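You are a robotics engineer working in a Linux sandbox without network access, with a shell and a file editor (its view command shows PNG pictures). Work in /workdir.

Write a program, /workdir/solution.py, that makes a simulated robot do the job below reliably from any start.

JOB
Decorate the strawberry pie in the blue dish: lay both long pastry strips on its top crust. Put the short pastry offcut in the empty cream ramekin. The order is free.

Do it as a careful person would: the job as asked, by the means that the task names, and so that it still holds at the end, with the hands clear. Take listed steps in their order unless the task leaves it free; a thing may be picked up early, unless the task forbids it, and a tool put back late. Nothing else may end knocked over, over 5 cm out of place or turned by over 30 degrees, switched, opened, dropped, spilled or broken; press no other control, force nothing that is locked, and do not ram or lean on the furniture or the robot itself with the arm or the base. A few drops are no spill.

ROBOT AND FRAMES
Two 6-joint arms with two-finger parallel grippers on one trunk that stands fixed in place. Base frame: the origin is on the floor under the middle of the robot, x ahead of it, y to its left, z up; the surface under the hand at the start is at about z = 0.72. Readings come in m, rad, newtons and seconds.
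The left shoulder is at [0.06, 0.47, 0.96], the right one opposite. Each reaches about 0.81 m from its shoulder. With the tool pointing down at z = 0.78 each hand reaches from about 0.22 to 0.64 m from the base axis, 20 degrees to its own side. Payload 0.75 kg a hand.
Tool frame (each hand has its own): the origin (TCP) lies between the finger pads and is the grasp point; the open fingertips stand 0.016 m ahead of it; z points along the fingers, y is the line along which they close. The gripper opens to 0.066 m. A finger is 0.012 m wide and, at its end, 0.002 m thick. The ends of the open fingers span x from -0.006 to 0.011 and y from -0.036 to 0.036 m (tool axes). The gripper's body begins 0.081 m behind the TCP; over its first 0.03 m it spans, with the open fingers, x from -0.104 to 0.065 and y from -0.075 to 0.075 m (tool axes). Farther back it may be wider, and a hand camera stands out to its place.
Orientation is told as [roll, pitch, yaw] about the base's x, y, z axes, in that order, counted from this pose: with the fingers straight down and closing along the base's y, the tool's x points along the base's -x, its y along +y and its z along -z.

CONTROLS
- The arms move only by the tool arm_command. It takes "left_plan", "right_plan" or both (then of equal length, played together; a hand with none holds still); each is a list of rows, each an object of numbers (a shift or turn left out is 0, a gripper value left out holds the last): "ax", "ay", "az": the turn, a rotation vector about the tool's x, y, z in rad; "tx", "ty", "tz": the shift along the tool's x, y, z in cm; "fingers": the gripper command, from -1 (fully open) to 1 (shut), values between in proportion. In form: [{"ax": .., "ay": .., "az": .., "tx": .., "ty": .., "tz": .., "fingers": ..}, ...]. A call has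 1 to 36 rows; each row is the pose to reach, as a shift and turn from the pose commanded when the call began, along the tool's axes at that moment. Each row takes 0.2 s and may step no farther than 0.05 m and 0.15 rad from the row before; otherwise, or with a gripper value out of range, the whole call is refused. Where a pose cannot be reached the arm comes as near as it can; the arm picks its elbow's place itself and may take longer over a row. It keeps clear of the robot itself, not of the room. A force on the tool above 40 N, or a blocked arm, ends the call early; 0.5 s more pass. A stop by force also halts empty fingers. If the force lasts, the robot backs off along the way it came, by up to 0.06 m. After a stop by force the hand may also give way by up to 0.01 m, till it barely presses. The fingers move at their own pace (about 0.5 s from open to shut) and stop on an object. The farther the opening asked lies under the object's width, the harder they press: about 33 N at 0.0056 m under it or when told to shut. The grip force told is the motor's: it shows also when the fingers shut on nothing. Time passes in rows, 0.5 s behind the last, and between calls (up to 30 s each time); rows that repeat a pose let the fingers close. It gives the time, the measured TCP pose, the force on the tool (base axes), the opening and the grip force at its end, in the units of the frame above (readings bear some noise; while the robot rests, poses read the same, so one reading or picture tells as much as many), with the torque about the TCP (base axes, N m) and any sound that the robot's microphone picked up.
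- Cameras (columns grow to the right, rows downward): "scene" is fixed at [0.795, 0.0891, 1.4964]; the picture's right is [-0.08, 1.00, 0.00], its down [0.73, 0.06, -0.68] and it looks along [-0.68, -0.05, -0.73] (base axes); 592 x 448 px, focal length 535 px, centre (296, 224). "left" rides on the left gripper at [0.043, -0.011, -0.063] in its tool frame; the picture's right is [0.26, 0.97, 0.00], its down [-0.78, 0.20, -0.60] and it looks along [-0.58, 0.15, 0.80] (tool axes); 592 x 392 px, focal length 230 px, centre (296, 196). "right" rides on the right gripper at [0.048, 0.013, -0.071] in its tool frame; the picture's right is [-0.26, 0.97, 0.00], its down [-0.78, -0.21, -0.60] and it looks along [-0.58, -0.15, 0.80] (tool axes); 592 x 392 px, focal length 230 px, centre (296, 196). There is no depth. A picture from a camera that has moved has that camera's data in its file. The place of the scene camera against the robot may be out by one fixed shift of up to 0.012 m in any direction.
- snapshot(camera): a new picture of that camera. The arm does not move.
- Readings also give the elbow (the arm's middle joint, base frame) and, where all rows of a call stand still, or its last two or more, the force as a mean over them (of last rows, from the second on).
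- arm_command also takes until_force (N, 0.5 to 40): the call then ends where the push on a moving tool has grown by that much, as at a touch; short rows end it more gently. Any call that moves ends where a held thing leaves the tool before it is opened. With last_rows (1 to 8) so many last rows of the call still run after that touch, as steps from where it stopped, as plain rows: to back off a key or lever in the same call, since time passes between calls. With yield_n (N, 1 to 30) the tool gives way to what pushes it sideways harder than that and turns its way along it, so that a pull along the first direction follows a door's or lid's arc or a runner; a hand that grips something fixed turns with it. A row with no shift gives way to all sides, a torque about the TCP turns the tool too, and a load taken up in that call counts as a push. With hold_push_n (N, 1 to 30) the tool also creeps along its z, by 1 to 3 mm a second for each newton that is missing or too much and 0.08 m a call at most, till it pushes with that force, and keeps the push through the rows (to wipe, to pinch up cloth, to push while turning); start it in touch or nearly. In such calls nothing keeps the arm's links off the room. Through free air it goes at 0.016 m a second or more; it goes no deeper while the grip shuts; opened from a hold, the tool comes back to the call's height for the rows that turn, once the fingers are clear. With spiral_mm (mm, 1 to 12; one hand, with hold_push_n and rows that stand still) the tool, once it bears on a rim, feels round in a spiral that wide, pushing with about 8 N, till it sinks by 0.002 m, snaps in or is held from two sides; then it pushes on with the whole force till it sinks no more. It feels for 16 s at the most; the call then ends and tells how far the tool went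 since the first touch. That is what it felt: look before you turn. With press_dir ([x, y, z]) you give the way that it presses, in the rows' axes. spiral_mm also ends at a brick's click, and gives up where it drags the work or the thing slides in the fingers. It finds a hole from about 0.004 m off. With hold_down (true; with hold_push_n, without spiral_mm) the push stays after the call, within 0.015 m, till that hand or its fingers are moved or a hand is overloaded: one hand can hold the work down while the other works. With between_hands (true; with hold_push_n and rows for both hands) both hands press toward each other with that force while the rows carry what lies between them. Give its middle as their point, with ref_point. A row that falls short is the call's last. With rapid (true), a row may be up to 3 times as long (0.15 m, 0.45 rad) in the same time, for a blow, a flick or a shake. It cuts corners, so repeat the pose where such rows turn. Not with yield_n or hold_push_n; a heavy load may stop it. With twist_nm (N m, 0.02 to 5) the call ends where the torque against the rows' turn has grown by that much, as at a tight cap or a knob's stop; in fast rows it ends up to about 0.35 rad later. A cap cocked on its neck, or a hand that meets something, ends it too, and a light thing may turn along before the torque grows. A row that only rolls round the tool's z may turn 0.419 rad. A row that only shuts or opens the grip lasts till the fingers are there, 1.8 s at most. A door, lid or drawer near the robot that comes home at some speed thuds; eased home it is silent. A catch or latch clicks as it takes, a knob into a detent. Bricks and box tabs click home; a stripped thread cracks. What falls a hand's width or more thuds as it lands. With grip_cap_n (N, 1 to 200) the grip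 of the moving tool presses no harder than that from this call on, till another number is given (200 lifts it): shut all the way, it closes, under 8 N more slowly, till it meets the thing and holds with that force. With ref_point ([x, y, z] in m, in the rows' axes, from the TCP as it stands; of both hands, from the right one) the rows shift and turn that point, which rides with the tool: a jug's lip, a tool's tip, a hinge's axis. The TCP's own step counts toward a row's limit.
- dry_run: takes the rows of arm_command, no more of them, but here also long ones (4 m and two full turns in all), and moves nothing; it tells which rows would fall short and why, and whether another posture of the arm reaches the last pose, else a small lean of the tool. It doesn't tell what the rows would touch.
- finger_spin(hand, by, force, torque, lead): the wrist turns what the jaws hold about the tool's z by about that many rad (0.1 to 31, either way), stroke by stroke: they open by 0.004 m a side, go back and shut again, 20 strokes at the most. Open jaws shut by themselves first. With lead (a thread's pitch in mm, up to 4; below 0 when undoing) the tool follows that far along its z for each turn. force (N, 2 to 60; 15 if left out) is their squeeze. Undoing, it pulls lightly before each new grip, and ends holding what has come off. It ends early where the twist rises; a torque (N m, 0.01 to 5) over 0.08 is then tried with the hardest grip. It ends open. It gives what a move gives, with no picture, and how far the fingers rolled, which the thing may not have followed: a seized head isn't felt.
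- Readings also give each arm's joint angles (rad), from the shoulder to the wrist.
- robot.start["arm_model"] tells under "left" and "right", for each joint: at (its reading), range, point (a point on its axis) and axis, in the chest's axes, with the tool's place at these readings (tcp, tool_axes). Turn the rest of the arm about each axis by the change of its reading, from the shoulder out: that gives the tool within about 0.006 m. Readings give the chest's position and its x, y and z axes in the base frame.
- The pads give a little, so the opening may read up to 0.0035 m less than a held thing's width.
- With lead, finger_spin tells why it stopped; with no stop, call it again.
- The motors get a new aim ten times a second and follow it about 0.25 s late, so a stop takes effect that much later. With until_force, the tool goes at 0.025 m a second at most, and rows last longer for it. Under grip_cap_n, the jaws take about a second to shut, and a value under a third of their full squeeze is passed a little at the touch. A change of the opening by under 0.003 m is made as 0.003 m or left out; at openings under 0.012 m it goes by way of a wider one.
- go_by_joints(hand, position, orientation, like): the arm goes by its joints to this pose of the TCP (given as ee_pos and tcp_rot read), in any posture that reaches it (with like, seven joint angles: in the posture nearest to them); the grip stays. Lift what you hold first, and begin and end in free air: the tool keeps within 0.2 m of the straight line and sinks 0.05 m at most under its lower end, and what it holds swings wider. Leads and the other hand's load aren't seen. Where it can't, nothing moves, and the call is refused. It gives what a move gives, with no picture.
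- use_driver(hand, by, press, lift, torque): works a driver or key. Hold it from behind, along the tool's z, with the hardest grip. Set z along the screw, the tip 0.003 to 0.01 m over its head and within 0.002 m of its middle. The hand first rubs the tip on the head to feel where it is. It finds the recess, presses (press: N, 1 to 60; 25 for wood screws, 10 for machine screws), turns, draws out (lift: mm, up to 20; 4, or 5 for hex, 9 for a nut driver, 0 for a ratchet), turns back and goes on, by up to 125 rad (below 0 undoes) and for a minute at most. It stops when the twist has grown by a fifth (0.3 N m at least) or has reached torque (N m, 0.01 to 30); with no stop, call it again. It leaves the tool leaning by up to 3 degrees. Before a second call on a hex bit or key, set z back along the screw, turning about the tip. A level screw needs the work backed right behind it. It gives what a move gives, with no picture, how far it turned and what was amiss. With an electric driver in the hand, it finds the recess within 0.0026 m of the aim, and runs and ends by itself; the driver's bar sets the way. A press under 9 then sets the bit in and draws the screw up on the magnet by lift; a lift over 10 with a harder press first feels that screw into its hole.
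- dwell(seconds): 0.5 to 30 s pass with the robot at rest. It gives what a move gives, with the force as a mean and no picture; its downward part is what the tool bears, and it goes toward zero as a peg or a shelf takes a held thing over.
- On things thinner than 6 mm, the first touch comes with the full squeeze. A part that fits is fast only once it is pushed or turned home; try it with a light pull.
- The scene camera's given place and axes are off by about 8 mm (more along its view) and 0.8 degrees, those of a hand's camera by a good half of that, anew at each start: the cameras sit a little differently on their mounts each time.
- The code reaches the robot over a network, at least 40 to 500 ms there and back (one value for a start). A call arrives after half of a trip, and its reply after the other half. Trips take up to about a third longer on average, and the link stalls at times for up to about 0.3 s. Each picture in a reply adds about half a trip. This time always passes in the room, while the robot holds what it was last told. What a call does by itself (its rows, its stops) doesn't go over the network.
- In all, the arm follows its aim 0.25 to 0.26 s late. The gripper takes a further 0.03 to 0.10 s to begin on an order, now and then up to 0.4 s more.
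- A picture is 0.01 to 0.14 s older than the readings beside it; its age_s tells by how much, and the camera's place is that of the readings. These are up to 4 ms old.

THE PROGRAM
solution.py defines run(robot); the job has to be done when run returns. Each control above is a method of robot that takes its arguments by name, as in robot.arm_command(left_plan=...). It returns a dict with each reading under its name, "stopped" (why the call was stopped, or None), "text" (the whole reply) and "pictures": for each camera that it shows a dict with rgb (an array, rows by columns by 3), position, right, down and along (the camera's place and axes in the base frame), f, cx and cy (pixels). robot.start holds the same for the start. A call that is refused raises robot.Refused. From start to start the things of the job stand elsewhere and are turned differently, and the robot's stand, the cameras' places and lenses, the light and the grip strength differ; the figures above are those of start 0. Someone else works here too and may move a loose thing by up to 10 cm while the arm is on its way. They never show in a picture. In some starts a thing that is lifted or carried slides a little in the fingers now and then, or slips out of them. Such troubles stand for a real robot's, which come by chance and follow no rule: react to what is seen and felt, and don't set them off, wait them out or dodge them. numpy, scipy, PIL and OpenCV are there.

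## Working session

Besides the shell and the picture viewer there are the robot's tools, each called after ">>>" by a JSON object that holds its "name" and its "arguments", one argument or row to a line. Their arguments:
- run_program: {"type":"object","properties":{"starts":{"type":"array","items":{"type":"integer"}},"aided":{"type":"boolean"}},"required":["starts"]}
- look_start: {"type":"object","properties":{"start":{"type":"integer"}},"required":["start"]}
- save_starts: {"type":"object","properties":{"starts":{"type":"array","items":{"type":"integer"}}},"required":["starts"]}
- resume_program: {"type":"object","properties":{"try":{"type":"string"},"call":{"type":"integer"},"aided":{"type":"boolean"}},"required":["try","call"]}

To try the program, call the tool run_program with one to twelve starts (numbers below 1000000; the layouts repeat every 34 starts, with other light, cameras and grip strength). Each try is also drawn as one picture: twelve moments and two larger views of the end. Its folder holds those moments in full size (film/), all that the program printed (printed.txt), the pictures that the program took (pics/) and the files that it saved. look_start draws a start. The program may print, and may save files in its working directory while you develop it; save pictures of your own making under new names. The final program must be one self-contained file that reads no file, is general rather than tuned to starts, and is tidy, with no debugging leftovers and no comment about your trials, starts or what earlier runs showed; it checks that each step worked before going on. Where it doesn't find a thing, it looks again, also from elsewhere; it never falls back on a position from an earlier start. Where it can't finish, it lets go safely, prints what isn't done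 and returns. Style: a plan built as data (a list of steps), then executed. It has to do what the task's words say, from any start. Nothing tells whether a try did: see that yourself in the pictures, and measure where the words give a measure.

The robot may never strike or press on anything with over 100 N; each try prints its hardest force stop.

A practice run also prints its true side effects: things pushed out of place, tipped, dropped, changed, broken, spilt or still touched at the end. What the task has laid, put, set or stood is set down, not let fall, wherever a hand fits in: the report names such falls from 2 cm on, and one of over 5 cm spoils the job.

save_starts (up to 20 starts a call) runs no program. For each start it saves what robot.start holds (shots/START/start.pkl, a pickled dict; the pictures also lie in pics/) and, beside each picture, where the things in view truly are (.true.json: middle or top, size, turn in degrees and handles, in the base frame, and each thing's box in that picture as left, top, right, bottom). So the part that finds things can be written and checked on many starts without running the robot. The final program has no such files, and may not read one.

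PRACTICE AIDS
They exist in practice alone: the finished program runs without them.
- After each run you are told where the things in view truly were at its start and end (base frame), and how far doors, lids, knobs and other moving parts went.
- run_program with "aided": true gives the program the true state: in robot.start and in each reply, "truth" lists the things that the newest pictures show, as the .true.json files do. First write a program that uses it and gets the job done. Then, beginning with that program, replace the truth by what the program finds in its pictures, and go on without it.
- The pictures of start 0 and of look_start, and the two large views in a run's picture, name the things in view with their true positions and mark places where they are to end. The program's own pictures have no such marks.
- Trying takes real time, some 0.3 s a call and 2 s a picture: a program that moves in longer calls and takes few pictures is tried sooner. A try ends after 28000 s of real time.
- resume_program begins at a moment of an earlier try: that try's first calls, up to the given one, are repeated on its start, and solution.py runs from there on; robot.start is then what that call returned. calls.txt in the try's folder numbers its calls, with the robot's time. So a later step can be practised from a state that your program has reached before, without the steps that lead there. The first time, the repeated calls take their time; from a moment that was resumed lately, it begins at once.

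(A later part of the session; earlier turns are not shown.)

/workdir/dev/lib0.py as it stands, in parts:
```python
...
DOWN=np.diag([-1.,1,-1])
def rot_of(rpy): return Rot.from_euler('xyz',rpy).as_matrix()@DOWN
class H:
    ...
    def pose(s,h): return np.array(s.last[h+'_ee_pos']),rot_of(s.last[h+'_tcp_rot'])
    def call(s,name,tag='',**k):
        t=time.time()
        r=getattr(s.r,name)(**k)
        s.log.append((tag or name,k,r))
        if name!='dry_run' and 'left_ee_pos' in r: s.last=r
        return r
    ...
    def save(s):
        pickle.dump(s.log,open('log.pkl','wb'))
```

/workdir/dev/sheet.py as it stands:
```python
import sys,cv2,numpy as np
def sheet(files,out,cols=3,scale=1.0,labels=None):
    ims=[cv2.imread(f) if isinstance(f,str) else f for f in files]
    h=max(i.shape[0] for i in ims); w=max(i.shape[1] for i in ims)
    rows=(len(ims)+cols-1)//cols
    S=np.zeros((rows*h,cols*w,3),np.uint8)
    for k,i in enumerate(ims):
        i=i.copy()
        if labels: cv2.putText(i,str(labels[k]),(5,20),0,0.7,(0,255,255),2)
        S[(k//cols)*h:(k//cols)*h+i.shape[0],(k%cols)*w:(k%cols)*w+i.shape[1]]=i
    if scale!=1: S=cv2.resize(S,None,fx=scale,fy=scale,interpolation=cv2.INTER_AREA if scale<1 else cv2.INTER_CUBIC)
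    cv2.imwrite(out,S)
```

>>> {"name": "run_program", "arguments": {
  "starts": [0],
  "aided": true
}}

```text
start 0: the program ran to its end; ended at 40 s after 48 calls; force stops 0; side effects: none; picture: runs/003_start0/film.png
truly, at the start (base frame, m): pastry offcut middle [0.379, -0.07, 0.722]; ramekin middle [0.255, -0.263, 0.743], turned -52.0 degrees; pastry strip middle [0.349, 0.028, 0.722]; strawberry pie middle [0.372, 0.337, 0.753]; pastry strip middle [0.449, 0.035, 0.722]; pie dish middle [0.372, 0.334, 0.751], turned 0.0 degrees; baking sheet middle [0.39, 0.33, 0.729], turned 0.0 degrees
truly, at the end (base frame, m): pastry offcut middle [0.379, -0.07, 0.722]; ramekin middle [0.255, -0.263, 0.743], turned -52.0 degrees; pastry strip middle [0.349, 0.028, 0.722]; strawberry pie middle [0.372, 0.337, 0.753]; pastry strip middle [0.449, 0.035, 0.722]; pie dish middle [0.372, 0.334, 0.751], turned 0.0 degrees; baking sheet middle [0.39, 0.33, 0.729], turned 0.0 degrees
-1.428] F [-4.9, 9.4, 6.0] T [0.28, 0.28, 0.06] w 0.033 0.0 None []
dn7 t 21.0 [0.3479, 0.0289, 0.7473] [0.002, 0.007, -1.428] F [-6.1, 8.5, 5.4] T [0.32, 0.29, 0.04] w 0.033 0.1 None []
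dn8 t 21.9 [0.3479, 0.0287, 0.7451] [0.002, 0.007, -1.428] F [-5.0, 7.7, 5.5] T [0.31, 0.32, 0.02] w 0.033 0.1 None []
dn9 t 23.1 [0.3478, 0.0288, 0.7431] [0.0, 0.009, -1.428] F [-6.1, 10.4, 5.1] T [0.3, 0.28, 0.04] w 0.033 0.1 None []
dn10 t 23.9 [0.3481, 0.0287, 0.7416] [0.002, 0.006, -1.428] F [-3.4, 6.7, 5.3] T [0.3, 0.3, 0.08] w 0.033 0.0 None []
dn11 t 24.8 [0.348, 0.0289, 0.7393] [0.002, 0.007, -1.427] F [-6.0, 8.5, 5.4] T [0.28, 0.29, 0.04] w 0.033 0.1 None []
dn12 t 26.0 [0.3479, 0.0289, 0.7375] [0.002, 0.007, -1.427] F [-6.3, 9.4, 5.7] T [0.29, 0.29, 0.03] w 0.033 0.1 None []
dn13 t 26.8 [0.3482, 0.0286, 0.7368] [0.002, 0.007, -1.427] F [-6.6, 10.7, 8.6] T [0.2, 0.29, 0.06] w 0.0332 0.3 None []
dn14 t 27.7 [0.3483, 0.0286, 0.7367] [0.002, 0.007, -1.427] F [-6.2, 9.0, 11.2] T [0.31, 0.45, -0.01] w 0.0332 0.2 None []
dn15 t 28.9 [0.3484, 0.0285, 0.7367] [0.002, 0.007, -1.429] F [-10.2, 17.0, 13.8] T [0.22, 0.4, -0.05] w 0.0334 1.1 None []
dn16 t 29.8 [0.3485, 0.0284, 0.7367] [0.002, 0.007, -1.431] F [-11.6, 18.4, 16.8] T [0.19, 0.39, -0.06] w 0.0336 1.4 None []
dn17 t 30.7 [0.3486, 0.0283, 0.7367] [0.001, 0.005, -1.433] F [-14.5, 22.6, 20.4] T [0.2, 0.47, -0.08] w 0.0336 1.7 None []
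up0 t 31.8 [0.3487, 0.0282, 0.7367] [0.003, 0.005, -1.435] F [-11.0, 16.8, 17.2] T [0.04, 0.25, -0.16] w 0.0336 2.4 None []
up1 t 32.7 [0.3487, 0.0282, 0.7367] [0.003, 0.005, -1.435] F [-10.3, 15.7, 15.2] T [-0.17, 0.17, -0.11] w 0.0336 2.5 None []
up2 t 33.6 [0.3487, 0.0281, 0.7367] [0.003, 0.005, -1.435] F [-7.5, 13.6, 11.6] T [-0.21, 0.05, -0.14] w 0.0336 1.7 None []
up3 t 34.5 [0.3486, 0.0281, 0.7367] [0.002, 0.005, -1.435] F [-5.9, 11.9, 9.6] T [-0.24, -0.03, -0.13] w 0.0334 1.5 None []
up4 t 35.3 [0.3485, 0.0281, 0.7367] [0.002, 0.007, -1.433] F [-5.0, 7.9, 8.2] T [-0.26, -0.07, -0.11] w 0.0334 1.0 None []
up5 t 36.2 [0.3485, 0.0282, 0.7367] [0.002, 0.007, -1.431] F [-3.0, 5.7, 5.2] T [-0.29, -0.09, -0.06] w 0.0332 0.3 None []
up6 t 37.1 [0.3484, 0.0282, 0.7367] [0.002, 0.007, -1.429] F [-1.5, 2.7, 2.7] T [-0.32, -0.14, -0.03] w 0.0332 0.7 None []
up7 t 38.0 [0.3484, 0.0283, 0.7367] [0.002, 0.007, -1.428] F [1.0, 0.4, 0.3] T [-0.36, -0.2, 0.0] w 0.033 0.0 None []
 t 39.5 [0.345, 0.0338, 0.8168] [-0.014, 0.045, -1.426] F [0.2, -0.5, -8.5] T [-0.33, -0.19, 0.04] w 0.033 0.1 None []
```

```bash
cd /workdir; ls runs/003_start0 runs/003_start0/*/; head -c 5500 runs/003_start0/printed.txt
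```

```text
runs/003_start0:
calls.txt
film
film.png
log.pkl
pics
printed.txt
solution.py

runs/003_start0/film/:
00_0s.png
01_4s.png
02_4s.png
03_9s.png
04_14s.png
05_20s.png
06_20s.png
07_26s.png
08_32s.png
09_37s.png
10_37s.png
11_40s.png

runs/003_start0/pics/:
000_left.json
000_left.png
000_right.json
000_right.png
000_scene.json
000_scene.png
002_left.json
002_left.png
003_scene.json
003_scene.png
007_left.json
007_left.png
009_left.json
009_left.png
012_left.json
012_left.png
014_left.json
014_left.png
016_left.json
016_left.png
021_left.json
021_left.png
025_left.json
025_left.png
030_left.json
030_left.png
034_left.json
034_left.png
039_left.json
039_left.png
043_left.json
043_left.png
over t 3.1 [0.3502, 0.0316, 0.9031] [0.003, 0.002, -1.424] F [-11.7, 17.8, -1.1] T [0.12, 0.05, -0.04] w 0.0659 0.1 None []
time: 3.1
left_ee_pos: [0.3502, 0.0316, 0.9031]
left_tcp_rot: [0.003, 0.002, -1.424]
left_wrist_force: [-11.7, 17.8, -1.1]
left_ft_torque: [0.12, 0.05, -0.04]
left_gripper_width: 0.0659
left_grasp_force: 0.1
left_joint angles: [0.988, 0.663, 0.0, 1.098, -0.005, 1.382, -0.436]
left_elbow: [0.1869, 0.2771, 1.1601]
right_ee_pos: [0.2743, -0.0946, 1.0754]
right_tcp_rot: [-0.012, 0.009, -0.002]
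right_wrist_force: [-3.6, -4.5, -3.9]
right_ft_torque: [0.2, -0.22, -0.06]
right_gripper_width: 0.0659
right_grasp_force: 0.1
right_joint angles: [1.051, 0.272, 0.0, 1.155, 0.002, 1.728, 1.052]
right_elbow: [0.1291, -0.3501, 1.2331]
left joints allow a turn about the tool's z of: [2.618, -3.491]
chest position: [-0.0, -0.0001, 0.96]
chest axes: [[1.0, 0.0, 0.0], [0.0, 1.0, 0.0], [0.0, 0.0, 1.0]]
{'stopped': <class 'NoneType'>, 'text': <class 'str'>, 'time': <class 'float'>, 'left_ee_pos': <class 'list'>, 'left_tcp_rot': <class 'list'>, 'left_wrist_force': <class 'list'>, 'left_ft_torque': <class 'list'>, 'left_gripper_width': <class 'float'>, 'left_grasp_force': <class 'float'>, 'left_joint angles': <class 'list'>, 'left_elbow': <class 'list'>, 'right_ee_pos': <class 'list'>, 'right_tcp_rot': <class 'list'>, 'right_wrist_force': <class 'list'>, 'right_ft_torque': <class 'list'>, 'right_gripper_width': <class 'float'>, 'right_grasp_force': <class 'float'>, 'right_joint angles': <class 'list'>, 'right_elbow': <class 'list'>, "left joints allow a turn about the tool's z of": <class 'list'>, 'chest position': <class 'list'>, 'chest axes': <class 'list'>, 'truth': <class 'list'>, 'pictures': <class 'dict'>}
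taken dict_keys(['stopped', 'text', 'taken', 'truth', 'pictures'])
{'stopped': None, 'text': 'every row is in reach', 'every row is in reach': '', 'truth': [{'name': 'pastry offcut', 'centre': [0.379, -0.07, 0.722], 'corners': [[0.384, -0.088, 0.722], [0.378, -0.055, 0.721], [0.374, -0.054, 0.721], [0.384, -0.088, 0.722]], 'top_z': 0.724}, {'name': 'ramekin', 'centre': [0.255, -0.263, 0.743], 'size': [0.09, 0.088, 0.046], 'yaw': -52.0, 'tilt': 0, 'foot_top_z': [0.72, 0.766]}, {'name': 'pastry strip', 'centre': [0.349, 0.028, 0.722], 'corners': [[0.36, -0.004, 0.721], [0.35, 0.066, 0.721], [0.34, 0.066, 0.722], [0.348, -0.006, 0.723]], 'top_z': 0.724}, {'name': 'strawberry pie', 'centre': [0.372, 0.337, 0.753], 'corners': [[0.495, 0.325, 0.771], [0.395, 0.459, 0.779], [0.249, 0.35, 0.772], [0.363, 0.211, 0.772]], 'top_z': 0.787}, {'name': 'pastry strip', 'centre': [0.449, 0.035, 0.722], 'corners': [[0.459, 0.062, 0.723], [0.445, 0.064, 0.722], [0.442, -0.004, 0.721], [0.453, 0.0, 0.721]], 'top_z': 0.724}, {'name': 'pie dish', 'centre': [0.372, 0.334, 0.751], 'size': [0.272, 0.272, 0.054], 'yaw': 0.0, 'tilt': 0, 'foot_top_z': [0.724, 0.778]}, {'name': 'baking sheet', 'centre': [0.39, 0.33, 0.729], 'size': [0.459, 0.27, 0.019], 'yaw': 0.0, 'tilt': 0, 'foot_top_z': [0.72, 0.739], 'handles': [[0.172, 0.33, 0.737], [0.609, 0.33, 0.737]]}], 'pictures': {}}
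{'stopped': None, 'text': 'left hand would fall short: row 1 (row 1: the arm is stretched; short by 0.334 m and 0.0 rad; no clear posture reaches the last pose from here)', 'left hand would fall short': 'row 1 (row 1: the arm is stretched; short by 0.334 m and 0.0 rad; no clear posture reaches the last pose from here)', 'truth': [{'name': 'pastry offcut', 'centre': [0.379, -0.07, 0.722], 'corners': [[0.384, -0.088, 0.722], [0.378, -0.055, 0.721], [0.374, -0.054, 0.721], [0.384, -0.088, 0.722]], 'top_z': 0.724}, {'name': 'ramekin', 'centre': [0.255, -0.263, 0.743], 'size': [0.09, 0.088, 0.046], 'yaw': -52.0, 'tilt': 0, 'foot_top_z': [0.72, 0.766]}, {'name': 'pastry strip', 'centre': [0.349, 0.028, 0.722], 'corners': [[0.36, -0.004, 0.721], [0.35, 0.066, 0.721], [0.34, 0.066, 0.722], [0.348, -0.006, 0.723]], 'top_z': 0.724}, {'name': 'strawberry pie', 'centre': [0.372, 0.337, 0.753], 'corners': [[0.495, 0.325, 0.771], [0.395, 0.459, 0.779], [0.249, 0.35, 0.772], [0.363, 0.211, 0.772]], 'top_z': 0.787}, {'name': 'pastry strip', 'centre': [0.449, 0.035, 0.722], 'corners': [[0.459, 0.062, 0.723], [0.445, 0.064, 0.722], [0.442, -0.004, 0.721], [0.453, 0.0, 0.721]], 'top_z': 0.724}, {'name': 'pie dish', 'centre': [0.372, 0.334, 0.751], 'size': [0.272, 0.272, 0.054], 'yaw': 0.0, 'tilt': 0, 'foot_top_z': [0.724, 0.778]}, {'name': 'baking sheet', 'centre': [0.39, 0.33, 0.729], 'size': [0.459, 0.27, 0.019], 'yaw': 0.0, 'tilt': 0, 'foot_top_z': [0.72, 0.739], 'handles': [[0.172, 0.33, 0.737], [0.609, 0.33, 0.737]]}], 'pictures': {}}
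z82 t 5.3 [0.352, 0.0238, 0.8236] [0.007, -0.009, -1.435] F [2.4, -2.9, 5.5] T [0.35, 0.09, 0.0] w 0.0659 0.1 None []
z78 t 6.7 [0.3485, 0.0278, 0.7803] [0.0, 0.004, -1.435] F [0.9, 0.1, 4.4] T [0.31, 0.22, -0.03] w 0.0659 0.2 None []
shut t 8.9 [0.347, 0.0288, 0.7753] [-0.001, 0.004, -1.435] F [4.4, -5.1, 3.1] T [0.35, 0.26, 0.01] w 0.0 25.4 None []
half t 11.8 [0.3463, 0.0283, 0.7748] [-0.007, 0.002, -1.437] F [1.8, -3.3, -0.3] T [0.15, -0.04, -0.06] w 0.033 0.1 None []
z76 t 13.0 [0.3471, 0.03, 0.7626] [-0.002, 0.012, -1.428] F [-10.0, 15.5, 5.2] T [0.3, 0.28, 0.01] w 0.033 0.1 None []
dn0 t 14.2 [0.3475, 0.0298, 0.7598] [-0.002, 0.012, -1.428] F [-9.7, 13.5, 5.0] T [0.29, 0.32, 0.05] w 0.033 0.2 None []
dn1 t 15.1 [0.3478, 0.0291, 0.759] [0.0, 0.007, -1.428] F [-5.0, 9.3, 5.5] T [0.3, 0.32, 0.06] w 0.033 0.1 None []
dn2 t 16.0
```

View /workdir/runs/003_start0/film.png

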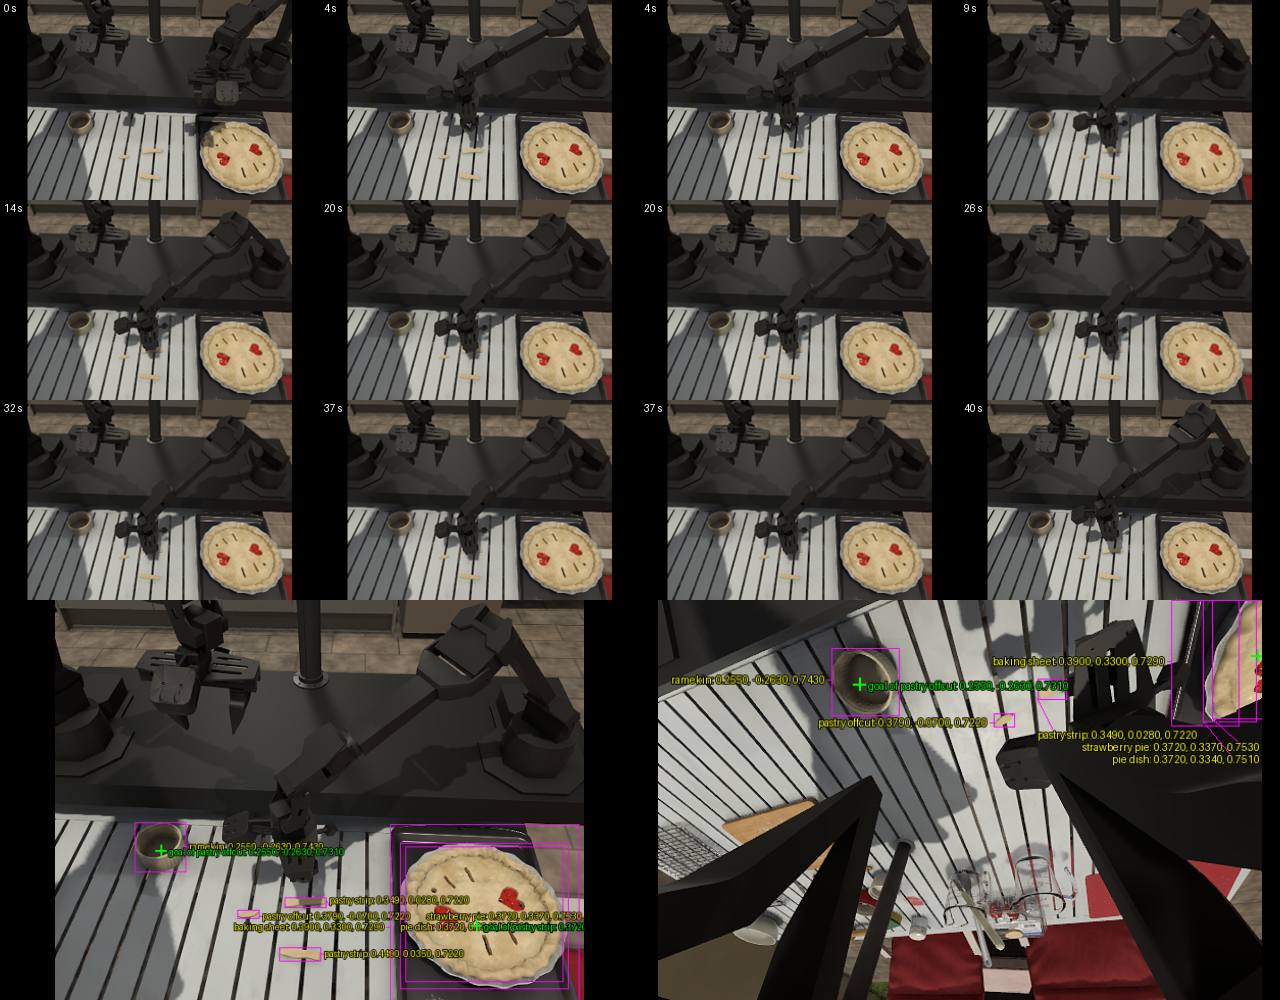

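```bash
cd /workdir; cat > dev/ov.py <<'E'
import sys,pickle,cv2,numpy as np
sys.path.insert(0,'dev')
from sheet import sheet
from lib0 import *
def proj(p,X):
    d=np.atleast_2d(X)-p['position']; z=d@p['along']
    return np.c_[p['cx']+p['f']*(d@p['right'])/z,p['cy']+p['f']*(d@p['down'])/z]
log=pickle.load(open(sys.argv[1]+'/log.pkl','rb'))
ims=[];lab=[];last=None
for tag,k,r in log:
    if 'left_ee_pos' in r: last=r; lt=tag
    if tag=='snapshot':
        for c,p in r['pictures'].items():
            if c=='scene': continue
            im=p['rgb'][:,:,::-1].copy()
            for th in log[0][2]['truth']:
                if 'pastry' in th['name']:
                    cv2.polylines(im,[np.round(proj(p,np.array(th['corners']))).astype(int)],True,(255,0,255),1)
            P=np.array(last[c+'_ee_pos']);R=rot_of(last[c+'_tcp_rot']);w=last[c+'_gripper_width']
            for sy in(-1,1):
                for x in(-.006,.006):
                    cv2.circle(im,tuple(np.round(proj(p,P+R@[x,sy*w/2,.016])[0]).astype(int)),2,(0,255,0),-1)
            ims.append(im);lab.append(lt)
            print(lt,np.round(R.T@(p['position']-P),4),np.round(R.T@p['along'],4),np.round(R.T@p['right'],4))
sheet(ims[:9],'dev/view/a.png',3,1,lab)
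E
python3 dev/ov.py runs/003_start0
```

```text
over [ 0.0425 -0.011  -0.0635] [-0.5784  0.152   0.8015] [ 2.539e-01  9.672e-01 -2.000e-04]
z82 [ 0.0426 -0.0106 -0.0628] [-0.5788  0.1531  0.8009] [2.564e-01 9.665e-01 5.000e-04]
z78 [ 0.043  -0.0112 -0.0626] [-0.5774  0.1532  0.8019] [ 2.561e-01  9.666e-01 -2.000e-04]
shut [ 0.0427 -0.0109 -0.0633] [-0.5782  0.1527  0.8015] [0.2566 0.9665 0.0012]
half [ 0.0428 -0.0111 -0.0634] [-0.5781  0.1531  0.8015] [2.568e-01 9.664e-01 5.000e-04]
z76 [ 0.0428 -0.011  -0.0627] [-0.5778  0.153   0.8017] [ 2.555e-01  9.668e-01 -3.000e-04]
dn2 [ 0.0427 -0.011  -0.0631] [-0.5788  0.1523  0.8013] [0.256  0.9667 0.001 ]
dn5 [ 0.0426 -0.0111 -0.0624] [-0.5765  0.1528  0.8027] [ 2.557e-01  9.667e-01 -4.000e-04]
dn8 [ 0.0429 -0.011  -0.0633] [-0.5784  0.1527  0.8014] [2.560e-01 9.667e-01 6.000e-04]
dn11 [ 0.0426 -0.011  -0.0632] [-0.5783  0.1517  0.8016] [2.547e-01 9.670e-01 6.000e-04]
dn14 [ 0.0429 -0.0109 -0.0632] [-0.5787  0.1522  0.8013] [2.546e-01 9.671e-01 2.000e-04]
dn17 [ 0.0429 -0.0111 -0.0634] [-0.5778  0.1532  0.8016] [ 0.2544  0.9671 -0.0015]
```

View /workdir/dev/view/a.png

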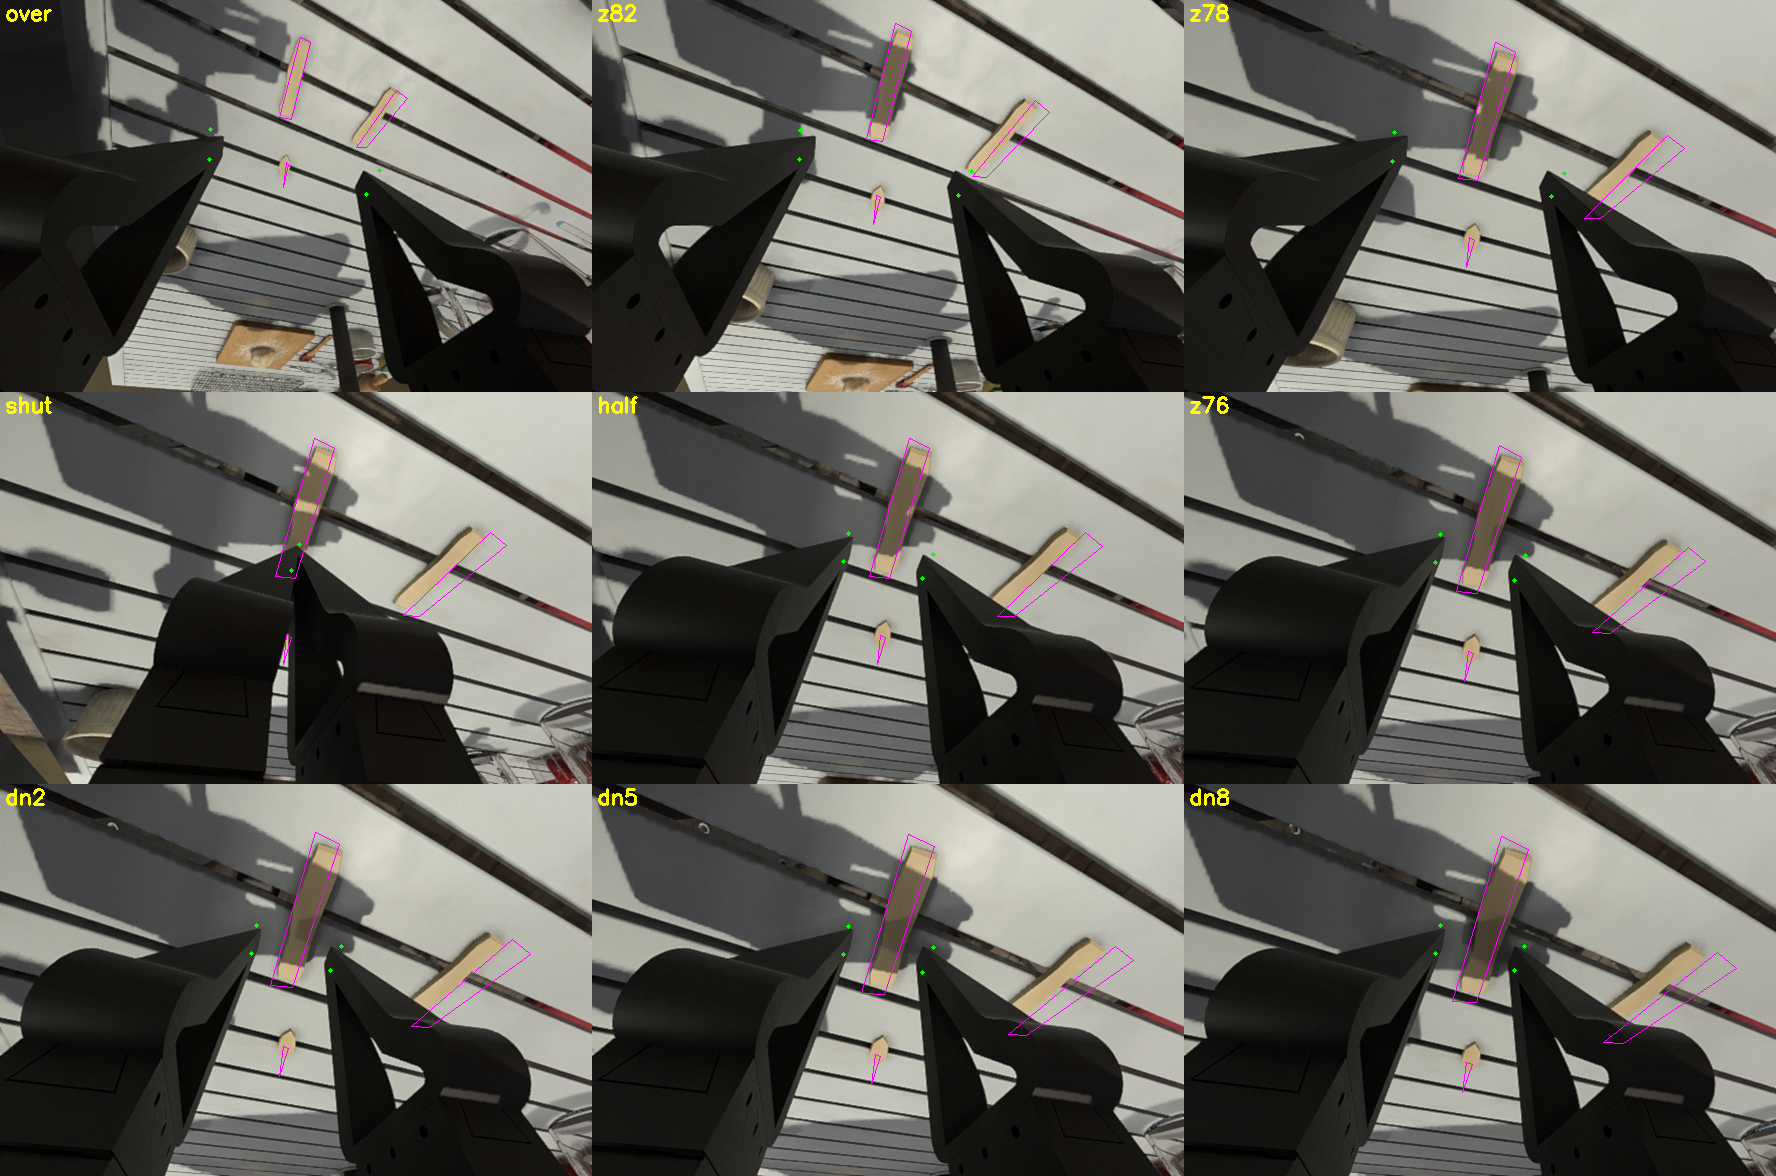

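```bash
cd /workdir; cat >> dev/lib0.py <<'E'
class C(H):
    """tracks the commanded pose"""
    def __init__(s,robot):
        super().__init__(robot); s.cmd={h:(np.array(robot.start[h+'_ee_pos']),DOWN.copy()) for h in('left','right')}
    def show(s,h,tag=''):
        r=s.last; p,R=s.pose(h); P,RC=s.cmd[h]
        print('%-8s t%6.1f'%(tag,r['time']),np.round(p,4),'lag',np.round((p-P)*1000,1),np.round(np.degrees(Rot.from_matrix(R@RC.T).as_rotvec()),1),'F',r[h+'_wrist_force'],'w',r[h+'_gripper_width'],r[h+'_grasp_force'],r['stopped'] or '')
    def go(s,h,P=None,R=None,d=None,step=0.03,f=None,hold=0,tag='',**k):
        p0,R0=s.cmd[h]
        if d is not None: P=p0+d
        P=p0 if P is None else np.array(P,float); R=R0 if R is None else R
        t=R0.T@(P-p0); w=Rot.from_matrix(R0.T@R).as_rotvec()
        n=int(max(1,np.ceil(np.linalg.norm(t)/step-1e-6),np.ceil(np.linalg.norm(w)/0.13)))
        rows=[]
        for i in list(range(1,n+1))+[n]*hold:
            a=i/n
            row=dict(zip(['tx','ty','tz','ax','ay','az'],map(float,list(t*a*100)+list(w*a))))
            if f is not None: row['fingers']=float(f)
            rows.append(row)
        s.cmd[h]=(P,R)
        r=s.call('arm_command',tag,**{h+'_plan':rows},**k); s.show(h,tag); return r
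    def snap(s,c): return s.call('snapshot',camera=c)['pictures'][c]
    def dwell(s,h,t): s.call('dwell',seconds=t); s.show(h,'dwell')
def fing(w): return 1-2*w/0.066
E
cat dev/lib0.py > solution.py; cat >> solution.py <<'E'
def run(robot):
    g=C(robot)
    try:
        h='left'
        R=rot_of([0,0,-np.pi/2+0.14])
        g.go(h,tag='still',hold=3)
        g.go(h,[0.349,0.028,0.86],R,tag='over')
        g.dwell(h,1);g.dwell(h,3)
        g.go(h,tag='still',hold=3)
        g.go(h,tag='still',hold=10)
        g.go(h,d=[0,0,0.04],tag='up')
        g.dwell(h,2)
        g.go(h,tag='still',hold=3)
        g.go(h,tag='still',hold=10)
        for w in (0.066,0.05,0.03,0.012,0.0):
            g.go(h,f=fing(w),hold=3,tag='w%.3f'%w,grip_cap_n=5); g.snap(h)
        g.go(h,[0.349,0.028,0.76],f=fing(0.033),tag='z76',hold=3)
        g.go(h,d=[0.003,0,0],tag='x+3',hold=2)
        g.go(h,d=[-0.003,0,0],tag='x-3',hold=2)
        g.go(h,d=[0,0.003,0],tag='y+3',hold=2)
        g.go(h,d=[0,-0.003,0],tag='y-3',hold=2)
        g.go(h,d=[0,0,-0.012],tag='dn')
        for i in range(9):
            z=g.pose(h)[0][2]
            g.go(h,d=[0,0,-0.002],tag='dn%d'%i)
            if i>2 and z-g.pose(h)[0][2]<0.0005: break
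        g.snap(h)
        g.go(h,f=1,hold=0,tag='shut',grip_cap_n=5); g.snap(h)
        g.go(h,hold=3,tag='still')
        g.go(h,d=[0,0,0.03],tag='lift',step=0.01); g.snap(h)
        g.go(h,d=[0,0,0.08],tag='lift',step=0.02); g.snap(h)
        g.go(h,[0.372,0.337,0.85],tag='pie',step=0.03); g.snap(h)
        g.go(h,[0.372,0.337,0.815],tag='pie',step=0.01); g.snap(h)
        for i in range(20):
            z=g.pose(h)[0][2]
            g.go(h,d=[0,0,-0.002],tag='dn%d'%i)
            if i>2 and z-g.pose(h)[0][2]<0.0005: break
        g.snap(h)
        g.go(h,f=fing(0.026),hold=2,tag='open'); g.snap(h)
        g.go(h,d=[0,0,0.04],tag='lift',step=0.01); g.snap(h)
        g.go(h,d=[0,0,0.1],tag='lift',f=-1); g.snap(h)
        g.go(h,[0.3,0.1,1.0],DOWN,tag='away'); g.snap('scene')
        h='right'
        g.go(h,[0.36,-0.15,0.90],rot_of([0,0,np.pi/2]),tag='over')
        for w in (0.066,0.05,0.03,0.012,0.0):
            g.go(h,f=fing(w),hold=3,tag='w%.3f'%w,grip_cap_n=5); g.snap(h)
    finally: g.save()
E
```

```text
(no output)
```

>>> {"name": "run_program", "arguments": {
  "starts": [2],
  "aided": true
}}

```text
start 2: the program ran to its end; ended at 128 s after 87 calls; force stops 0; side effects: none; picture: runs/004_start2/film.png
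truly, at the start (base frame, m): pastry offcut middle [0.379, -0.07, 0.722]; ramekin middle [0.354, -0.291, 0.743], turned -179.0 degrees; pastry strip middle [0.349, 0.028, 0.722]; strawberry pie middle [0.372, 0.337, 0.753]; pastry strip middle [0.449, 0.035, 0.722]; pie dish middle [0.372, 0.334, 0.751], turned 0.0 degrees; baking sheet middle [0.39, 0.33, 0.729], turned 0.0 degrees
truly, at the end (base frame, m): pastry offcut middle [0.379, -0.07, 0.722]; ramekin middle [0.354, -0.291, 0.743], turned -179.0 degrees; pastry strip middle [0.374, 0.34, 0.78]; strawberry pie middle [0.372, 0.337, 0.753]; pastry strip middle [0.449, 0.035, 0.722]; pie dish middle [0.372, 0.334, 0.751], turned 0.0 degrees; baking sheet middle [0.39, 0.33, 0.729], turned 0.0 degrees
1.4 -1.9  6.8] [-0.5 -0.2 -0.2] F [2.9, -0.3, 7.0] w 0.0 31.0 
dn8      t  85.5 [0.3734 0.3351 0.8035] lag [ 1.4 -1.9  6.5] [-0.5 -0.2 -0.2] F [2.6, -1.3, 6.7] w 0.0 31.5 
dn9      t  86.6 [0.3734 0.335  0.8011] lag [ 1.4 -2.   6.1] [-0.5 -0.2 -0.2] F [2.9, -0.5, 7.2] w 0.0 31.1 
dn10     t  87.8 [0.3727 0.3353 0.7991] lag [ 0.7 -1.7  6.1] [-0.4  0.1 -0.2] F [0.4, -0.1, 6.5] w 0.0 30.4 
dn11     t  88.9 [0.3729 0.3351 0.7974] lag [ 0.9 -1.9  6.4] [-0.5 -0.1 -0.2] F [1.1, -0.4, 6.6] w 0.0 30.4 
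dn12     t  90.0 [0.3731 0.3352 0.7953] lag [ 1.1 -1.8  6.3] [-0.5 -0.1 -0.2] F [1.7, 0.2, 6.3] w 0.0 31.3 
dn13     t  91.1 [0.3733 0.3349 0.7934] lag [ 1.3 -2.1  6.4] [-0.5 -0.1 -0.2] F [1.7, -0.1, 6.0] w 0.0 31.0 
dn14     t  92.2 [0.3733 0.3348 0.7917] lag [ 1.3 -2.2  6.7] [-0.5 -0.1 -0.1] F [0.7, -0.7, 6.7] w 0.0 31.7 
dn15     t  93.3 [0.3735 0.335  0.7899] lag [ 1.5 -2.   6.9] [-0.5 -0.1 -0.1] F [0.3, -0.5, 7.3] w 0.0 30.8 
dn16     t  94.5 [0.3736 0.3349 0.7881] lag [ 1.6 -2.1  7.1] [-0.5 -0.1 -0.1] F [0.7, -0.4, 9.6] w 0.0 31.2 
dn17     t  95.6 [0.3739 0.3347 0.7871] lag [ 1.9 -2.3  8.1] [-0.5 -0.2 -0.2] F [1.1, -1.4, 9.4] w 0.0 31.2 
dn18     t  96.8 [0.374  0.3343 0.7853] lag [ 2.  -2.7  8.3] [-0.6 -0.4 -0.2] F [1.7, -1.2, 9.4] w 0.0 31.3 
dn19     t  97.9 [0.374  0.3346 0.7837] lag [ 2.  -2.4  8.7] [-0.6 -0.4 -0.2] F [-0.2, -0.3, 10.3] w 0.0 31.1 
open     t 100.1 [0.3738 0.3343 0.7833] lag [ 1.8 -2.7  8.3] [-0.7 -0.3 -0.2] F [-1.0, 0.6, 11.7] w 0.0248 0.1 
lift     t 102.5 [0.3657 0.3374 0.808 ] lag [-6.3  0.4 -7. ] [ 0.2  1.8 -0.3] F [-2.1, 0.1, -9.9] w 0.0258 0.0 
lift     t 104.7 [0.3686 0.3371 0.9069] lag [-3.4  0.1 -8.1] [ 0.   1.8 -0.4] F [-0.8, -0.3, -8.7] w 0.066 0.0 
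away     t 108.7 [0.2985 0.1029 1.0027] lag [-1.5  2.9  2.7] [ 0.1 -0.  -0.3] F [-8.6, 13.7, -5.4] w 0.066 0.0 
over     t 112.9 [ 0.3591 -0.1486  0.9065] lag [-0.9  1.4  6.5] [ 0.3 -0.2 -0. ] F [1.2, 2.7, 5.2] w 0.066 0.0 
w0.066   t 114.6 [ 0.3591 -0.1488  0.9055] lag [-0.9  1.2  5.5] [ 0.2 -0.2  0.1] F [0.1, 1.6, 4.8] w 0.066 0.0 
w0.050   t 117.6 [ 0.3582 -0.1504  0.9034] lag [-1.8 -0.4  3.4] [-0.2  0.2  0. ] F [-1.4, -1.4, 3.1] w 0.05 0.0 
w0.030   t 121.0 [ 0.3583 -0.1506  0.903 ] lag [-1.7 -0.6  3. ] [-0.2  0.3  0. ] F [-3.9, -3.0, 2.7] w 0.0309 0.0 
w0.012   t 124.3 [ 0.3584 -0.1504  0.9028] lag [-1.6 -0.4  2.8] [-0.2  0.3  0. ] F [-6.4, -5.9, -0.9] w 0.0119 0.0 
w0.000   t 126.8 [ 0.3585 -0.1505  0.9027] lag [-1.5 -0.5  2.7] [-0.3  0.3  0. ] F [-3.2, -2.9, 2.1] w 0.0 0.1
```

```bash
cd /workdir; head -45 runs/004_start2/printed.txt; sed -i 's/sheet(ims\[:9\]/a=int(sys.argv[2]) if len(sys.argv)>2 else 0; lab=lab[a:]; sheet(ims[a:a+9]/' dev/ov.py; python3 dev/ov.py runs/004_start2 5 >/dev/null
```

```text
still    t   1.5 [0.3297 0.1285 1.012 ] lag [-0.1  0.   0.2] [ 0.4  0.5 -0.2] F [-4.0, 6.9, -4.1] w 0.066 0.0 
over     t   4.8 [0.3473 0.0313 0.8632] lag [-1.7  3.3  3.2] [0.8 0.3 0.4] F [-10.3, 17.0, 1.2] w 0.066 0.0 
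dwell    t   6.8 [0.3476 0.0308 0.8629] lag [-1.4  2.8  2.9] [0.7 0.3 0.3] F [-9.6, 14.0, 0.5] w 0.066 0.1 
dwell    t  10.8 [0.3477 0.0299 0.8628] lag [-1.3  1.9  2.8] [0.6 0.2 0.2] F [-7.0, 10.0, 2.3] w 0.066 0.0 
still    t  12.5 [0.3484 0.0289 0.863 ] lag [-0.6  0.9  3. ] [ 0.5  0.2 -0. ] F [-11.2, 16.9, -0.5] w 0.066 0.0 
still    t  15.7 [0.3485 0.0284 0.8632] lag [-0.5  0.4  3.2] [ 0.4  0.1 -0. ] F [-8.7, 13.1, 0.6] w 0.066 0.1 
up       t  17.0 [0.3463 0.0316 0.8796] lag [ -2.7   3.6 -20.4] [ 2.4  1.4 -0.1] F [-0.1, 1.1, -8.9] w 0.066 0.2 
dwell    t  19.9 [0.3466 0.0312 0.8815] lag [ -2.4   3.2 -18.5] [ 2.2  1.3 -0.1] F [1.6, -1.4, -7.3] w 0.066 0.1 
still    t  21.7 [0.3466 0.0307 0.8822] lag [ -2.4   2.7 -17.8] [ 2.1  1.2 -0.1] F [1.7, -3.1, -6.4] w 0.066 0.1 
still    t  24.8 [0.3468 0.0306 0.8837] lag [ -2.2   2.6 -16.3] [ 2.   1.2 -0.1] F [2.8, -5.3, -5.5] w 0.066 0.1 
w0.066   t  26.6 [0.347  0.0304 0.8844] lag [ -2.    2.4 -15.6] [ 2.   1.2 -0.1] F [3.8, -5.7, -5.3] w 0.066 0.1 
w0.050   t  29.7 [0.3469 0.0303 0.885 ] lag [ -2.1   2.3 -15. ] [ 1.9  1.1 -0.1] F [8.0, -12.9, -2.4] w 0.05 0.1 
w0.030   t  32.9 [0.3467 0.0304 0.885 ] lag [ -2.3   2.4 -15. ] [ 1.8  1.1 -0.1] F [13.3, -20.4, -0.7] w 0.0309 0.0 
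w0.012   t  36.3 [0.3469 0.0302 0.886 ] lag [ -2.1   2.2 -14. ] [ 1.7  0.9 -0.1] F [3.4, -5.4, -2.7] w 0.0133 0.1 
w0.000   t  38.9 [0.3467 0.0306 0.887 ] lag [ -2.3   2.6 -13. ] [ 1.8  1.1 -0.1] F [5.8, -8.9, -2.7] w 0.0003 0.1 
z76      t  42.1 [0.349  0.026  0.7663] lag [ 0.  -2.   6.3] [-0.1 -0.1 -0.1] F [1.7, -3.1, 4.3] w 0.0333 0.0 
x+3      t  43.6 [0.3496 0.0278 0.7636] lag [-2.4 -0.2  3.6] [ 0.2  0.1 -0.1] F [-7.0, 9.6, 4.0] w 0.0333 0.2 
x-3      t  45.1 [0.349  0.0283 0.7627] lag [0.  0.3 2.7] [ 0.3  0.2 -0.1] F [3.0, -1.4, 3.0] w 0.0333 0.0 
y+3      t  46.6 [0.3473 0.0313 0.7588] lag [-1.7  0.3 -1.2] [ 0.6  0.4 -0.1] F [5.1, -8.9, 0.8] w 0.0333 0.0 
y-3      t  48.2 [0.3479 0.0301 0.7597] lag [-1.1  2.1 -0.3] [ 0.5  0.3 -0.1] F [-8.9, 14.3, 1.3] w 0.0333 0.1 
dn       t  49.3 [0.3478 0.0305 0.7526] lag [-1.2  2.5  4.6] [ 0.6  0.4 -0.1] F [-8.7, 12.9, 4.8] w 0.0333 0.1 
dn0      t  50.4 [0.3477 0.0301 0.7502] lag [-1.3  2.1  4.2] [ 0.5  0.3 -0.1] F [-7.1, 11.5, 6.8] w 0.0333 0.0 
dn1      t  51.5 [0.3481 0.0293 0.7496] lag [-0.9  1.3  5.6] [ 0.2  0.1 -0.1] F [-3.5, 5.8, 5.3] w 0.0333 0.1 
dn2      t  52.6 [0.3478 0.0297 0.7465] lag [-1.2  1.7  4.5] [ 0.4  0.3 -0.1] F [-5.1, 7.9, 5.3] w 0.0333 0.0 
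dn3      t  53.7 [0.3478 0.0297 0.7439] lag [-1.2  1.7  3.9] [ 0.4  0.3 -0.1] F [-5.9, 9.3, 5.0] w 0.0333 0.2 
dn4      t  54.8 [0.3482 0.0296 0.7425] lag [-0.8  1.6  4.5] [ 0.3  0.3 -0.2] F [-4.6, 7.5, 4.7] w 0.0333 0.0 
dn5      t  55.9 [0.3478 0.0295 0.7407] lag [-1.2  1.5  4.7] [ 0.4  0.2 -0.2] F [-5.0, 8.2, 5.8] w 0.0333 0.0 
dn6      t  57.0 [0.3477 0.0294 0.7388] lag [-1.3  1.4  4.8] [ 0.4  0.2 -0.2] F [-5.3, 7.4, 4.6] w 0.0333 0.0 
dn7      t  58.1 [0.3474 0.0304 0.7357] lag [-1.6  2.4  3.7] [ 0.5  0.4 -0.2] F [-7.7, 12.2, 5.9] w 0.0333 0.0 
dn8      t  59.3 [0.3475 0.0302 0.7354] lag [-1.5  2.2  5.4] [ 0.5  0.4 -0.1] F [-9.7, 15.1, 7.0] w 0.0333 0.1 
shut     t  62.8 [0.3483 0.0285 0.7342] lag [-0.7  0.5  4.2] [ 0.2  0.  -0.1] F [2.0, -1.9, 5.0] w 0.0 31.3 
still    t  65.1 [0.3484 0.0285 0.7341] lag [-0.6  0.5  4.1] [ 0.1  0.1 -0.1] F [-2.4, 2.9, 7.4] w 0.0 31.1 
lift     t  66.7 [0.3452 0.0329 0.7432] lag [ -3.8   4.9 -16.8] [ 1.5  1.  -0.1] F [7.9, -13.0, -9.4] w 0.0 31.1 
lift     t  69.1 [0.345  0.034  0.8204] lag [ -4.    6.  -19.6] [ 2.   1.4 -0.1] F [-0.3, 1.1, -8.5] w 0.0 31.1 
pie      t  72.8 [0.3696 0.3356 0.8453] lag [-2.4 -1.4 -4.7] [ 0.3  1.5 -0.3] F [12.7, -6.6, -4.1] w 0.0 30.7 
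pie      t  75.0 [0.3741 0.335  0.8216] lag [ 2.1 -2.   6.6] [-0.5 -0.2 -0.1] F [2.8, -1.6, 6.1] w 0.0 30.9 
dn0      t  76.6 [0.3736 0.3352 0.8201] lag [ 1.6 -1.8  7.1] [-0.5 -0.2 -0.2] F [2.9, -1.4, 6.2] w 0.0 32.2 
dn1      t  77.7 [0.3733 0.335  0.8177] lag [ 1.3 -2.   6.7] [-0.5 -0.1 -0.2] F [3.1, -0.3, 7.3] w 0.0 31.3 
dn2      t  78.8 [0.3735 0.3352 0.8154] lag [ 1.5 -1.8  6.4] [-0.4 -0.1 -0.2] F [1.7, -0.3, 6.4] w 0.0 31.7 
dn3      t  79.8 [0.3734 0.3352 0.8135] lag [ 1.4 -1.8  6.5] [-0.5 -0.1 -0.2] F [2.9, -0.5, 6.3] w 0.0 31.2 
dn4      t  80.9 [0.3732 0.3351 0.8114] lag [ 1.2 -1.9  6.4] [-0.5 -0.1 -0.2] F [1.3, 0.5, 6.5] w 0.0 31.2 
dn5      t  82.0 [0.3734 0.3352 0.8098] lag [ 1.4 -1.8  6.8] [-0.5 -0.1 -0.2] F [1.0, -0.5, 6.2] w 0.0 32.0 
dn6      t  83.1 [0.3736 0.335  0.807 ] lag [ 1.6 -2.   6. ] [-0.5 -0.1 -0.2] F [2.1, -0.8, 5.7] w 0.0 31.7 
dn7      t  84.3 [0.3734 0.3351 0.8058] lag [ 1.4 -1.9  6.8] [-0.5 -0.2 -0.2] F [2.9, -0.3, 7.0] w 0.0 31.0 
dn8      t  85.5 [0.3734 0.3351 0.8035] lag [ 1.4 -1.9  6.5] [-0.5 -0.2 -0.2] F [2.6, -1.3, 6.7] w 0.0 31.5 
```

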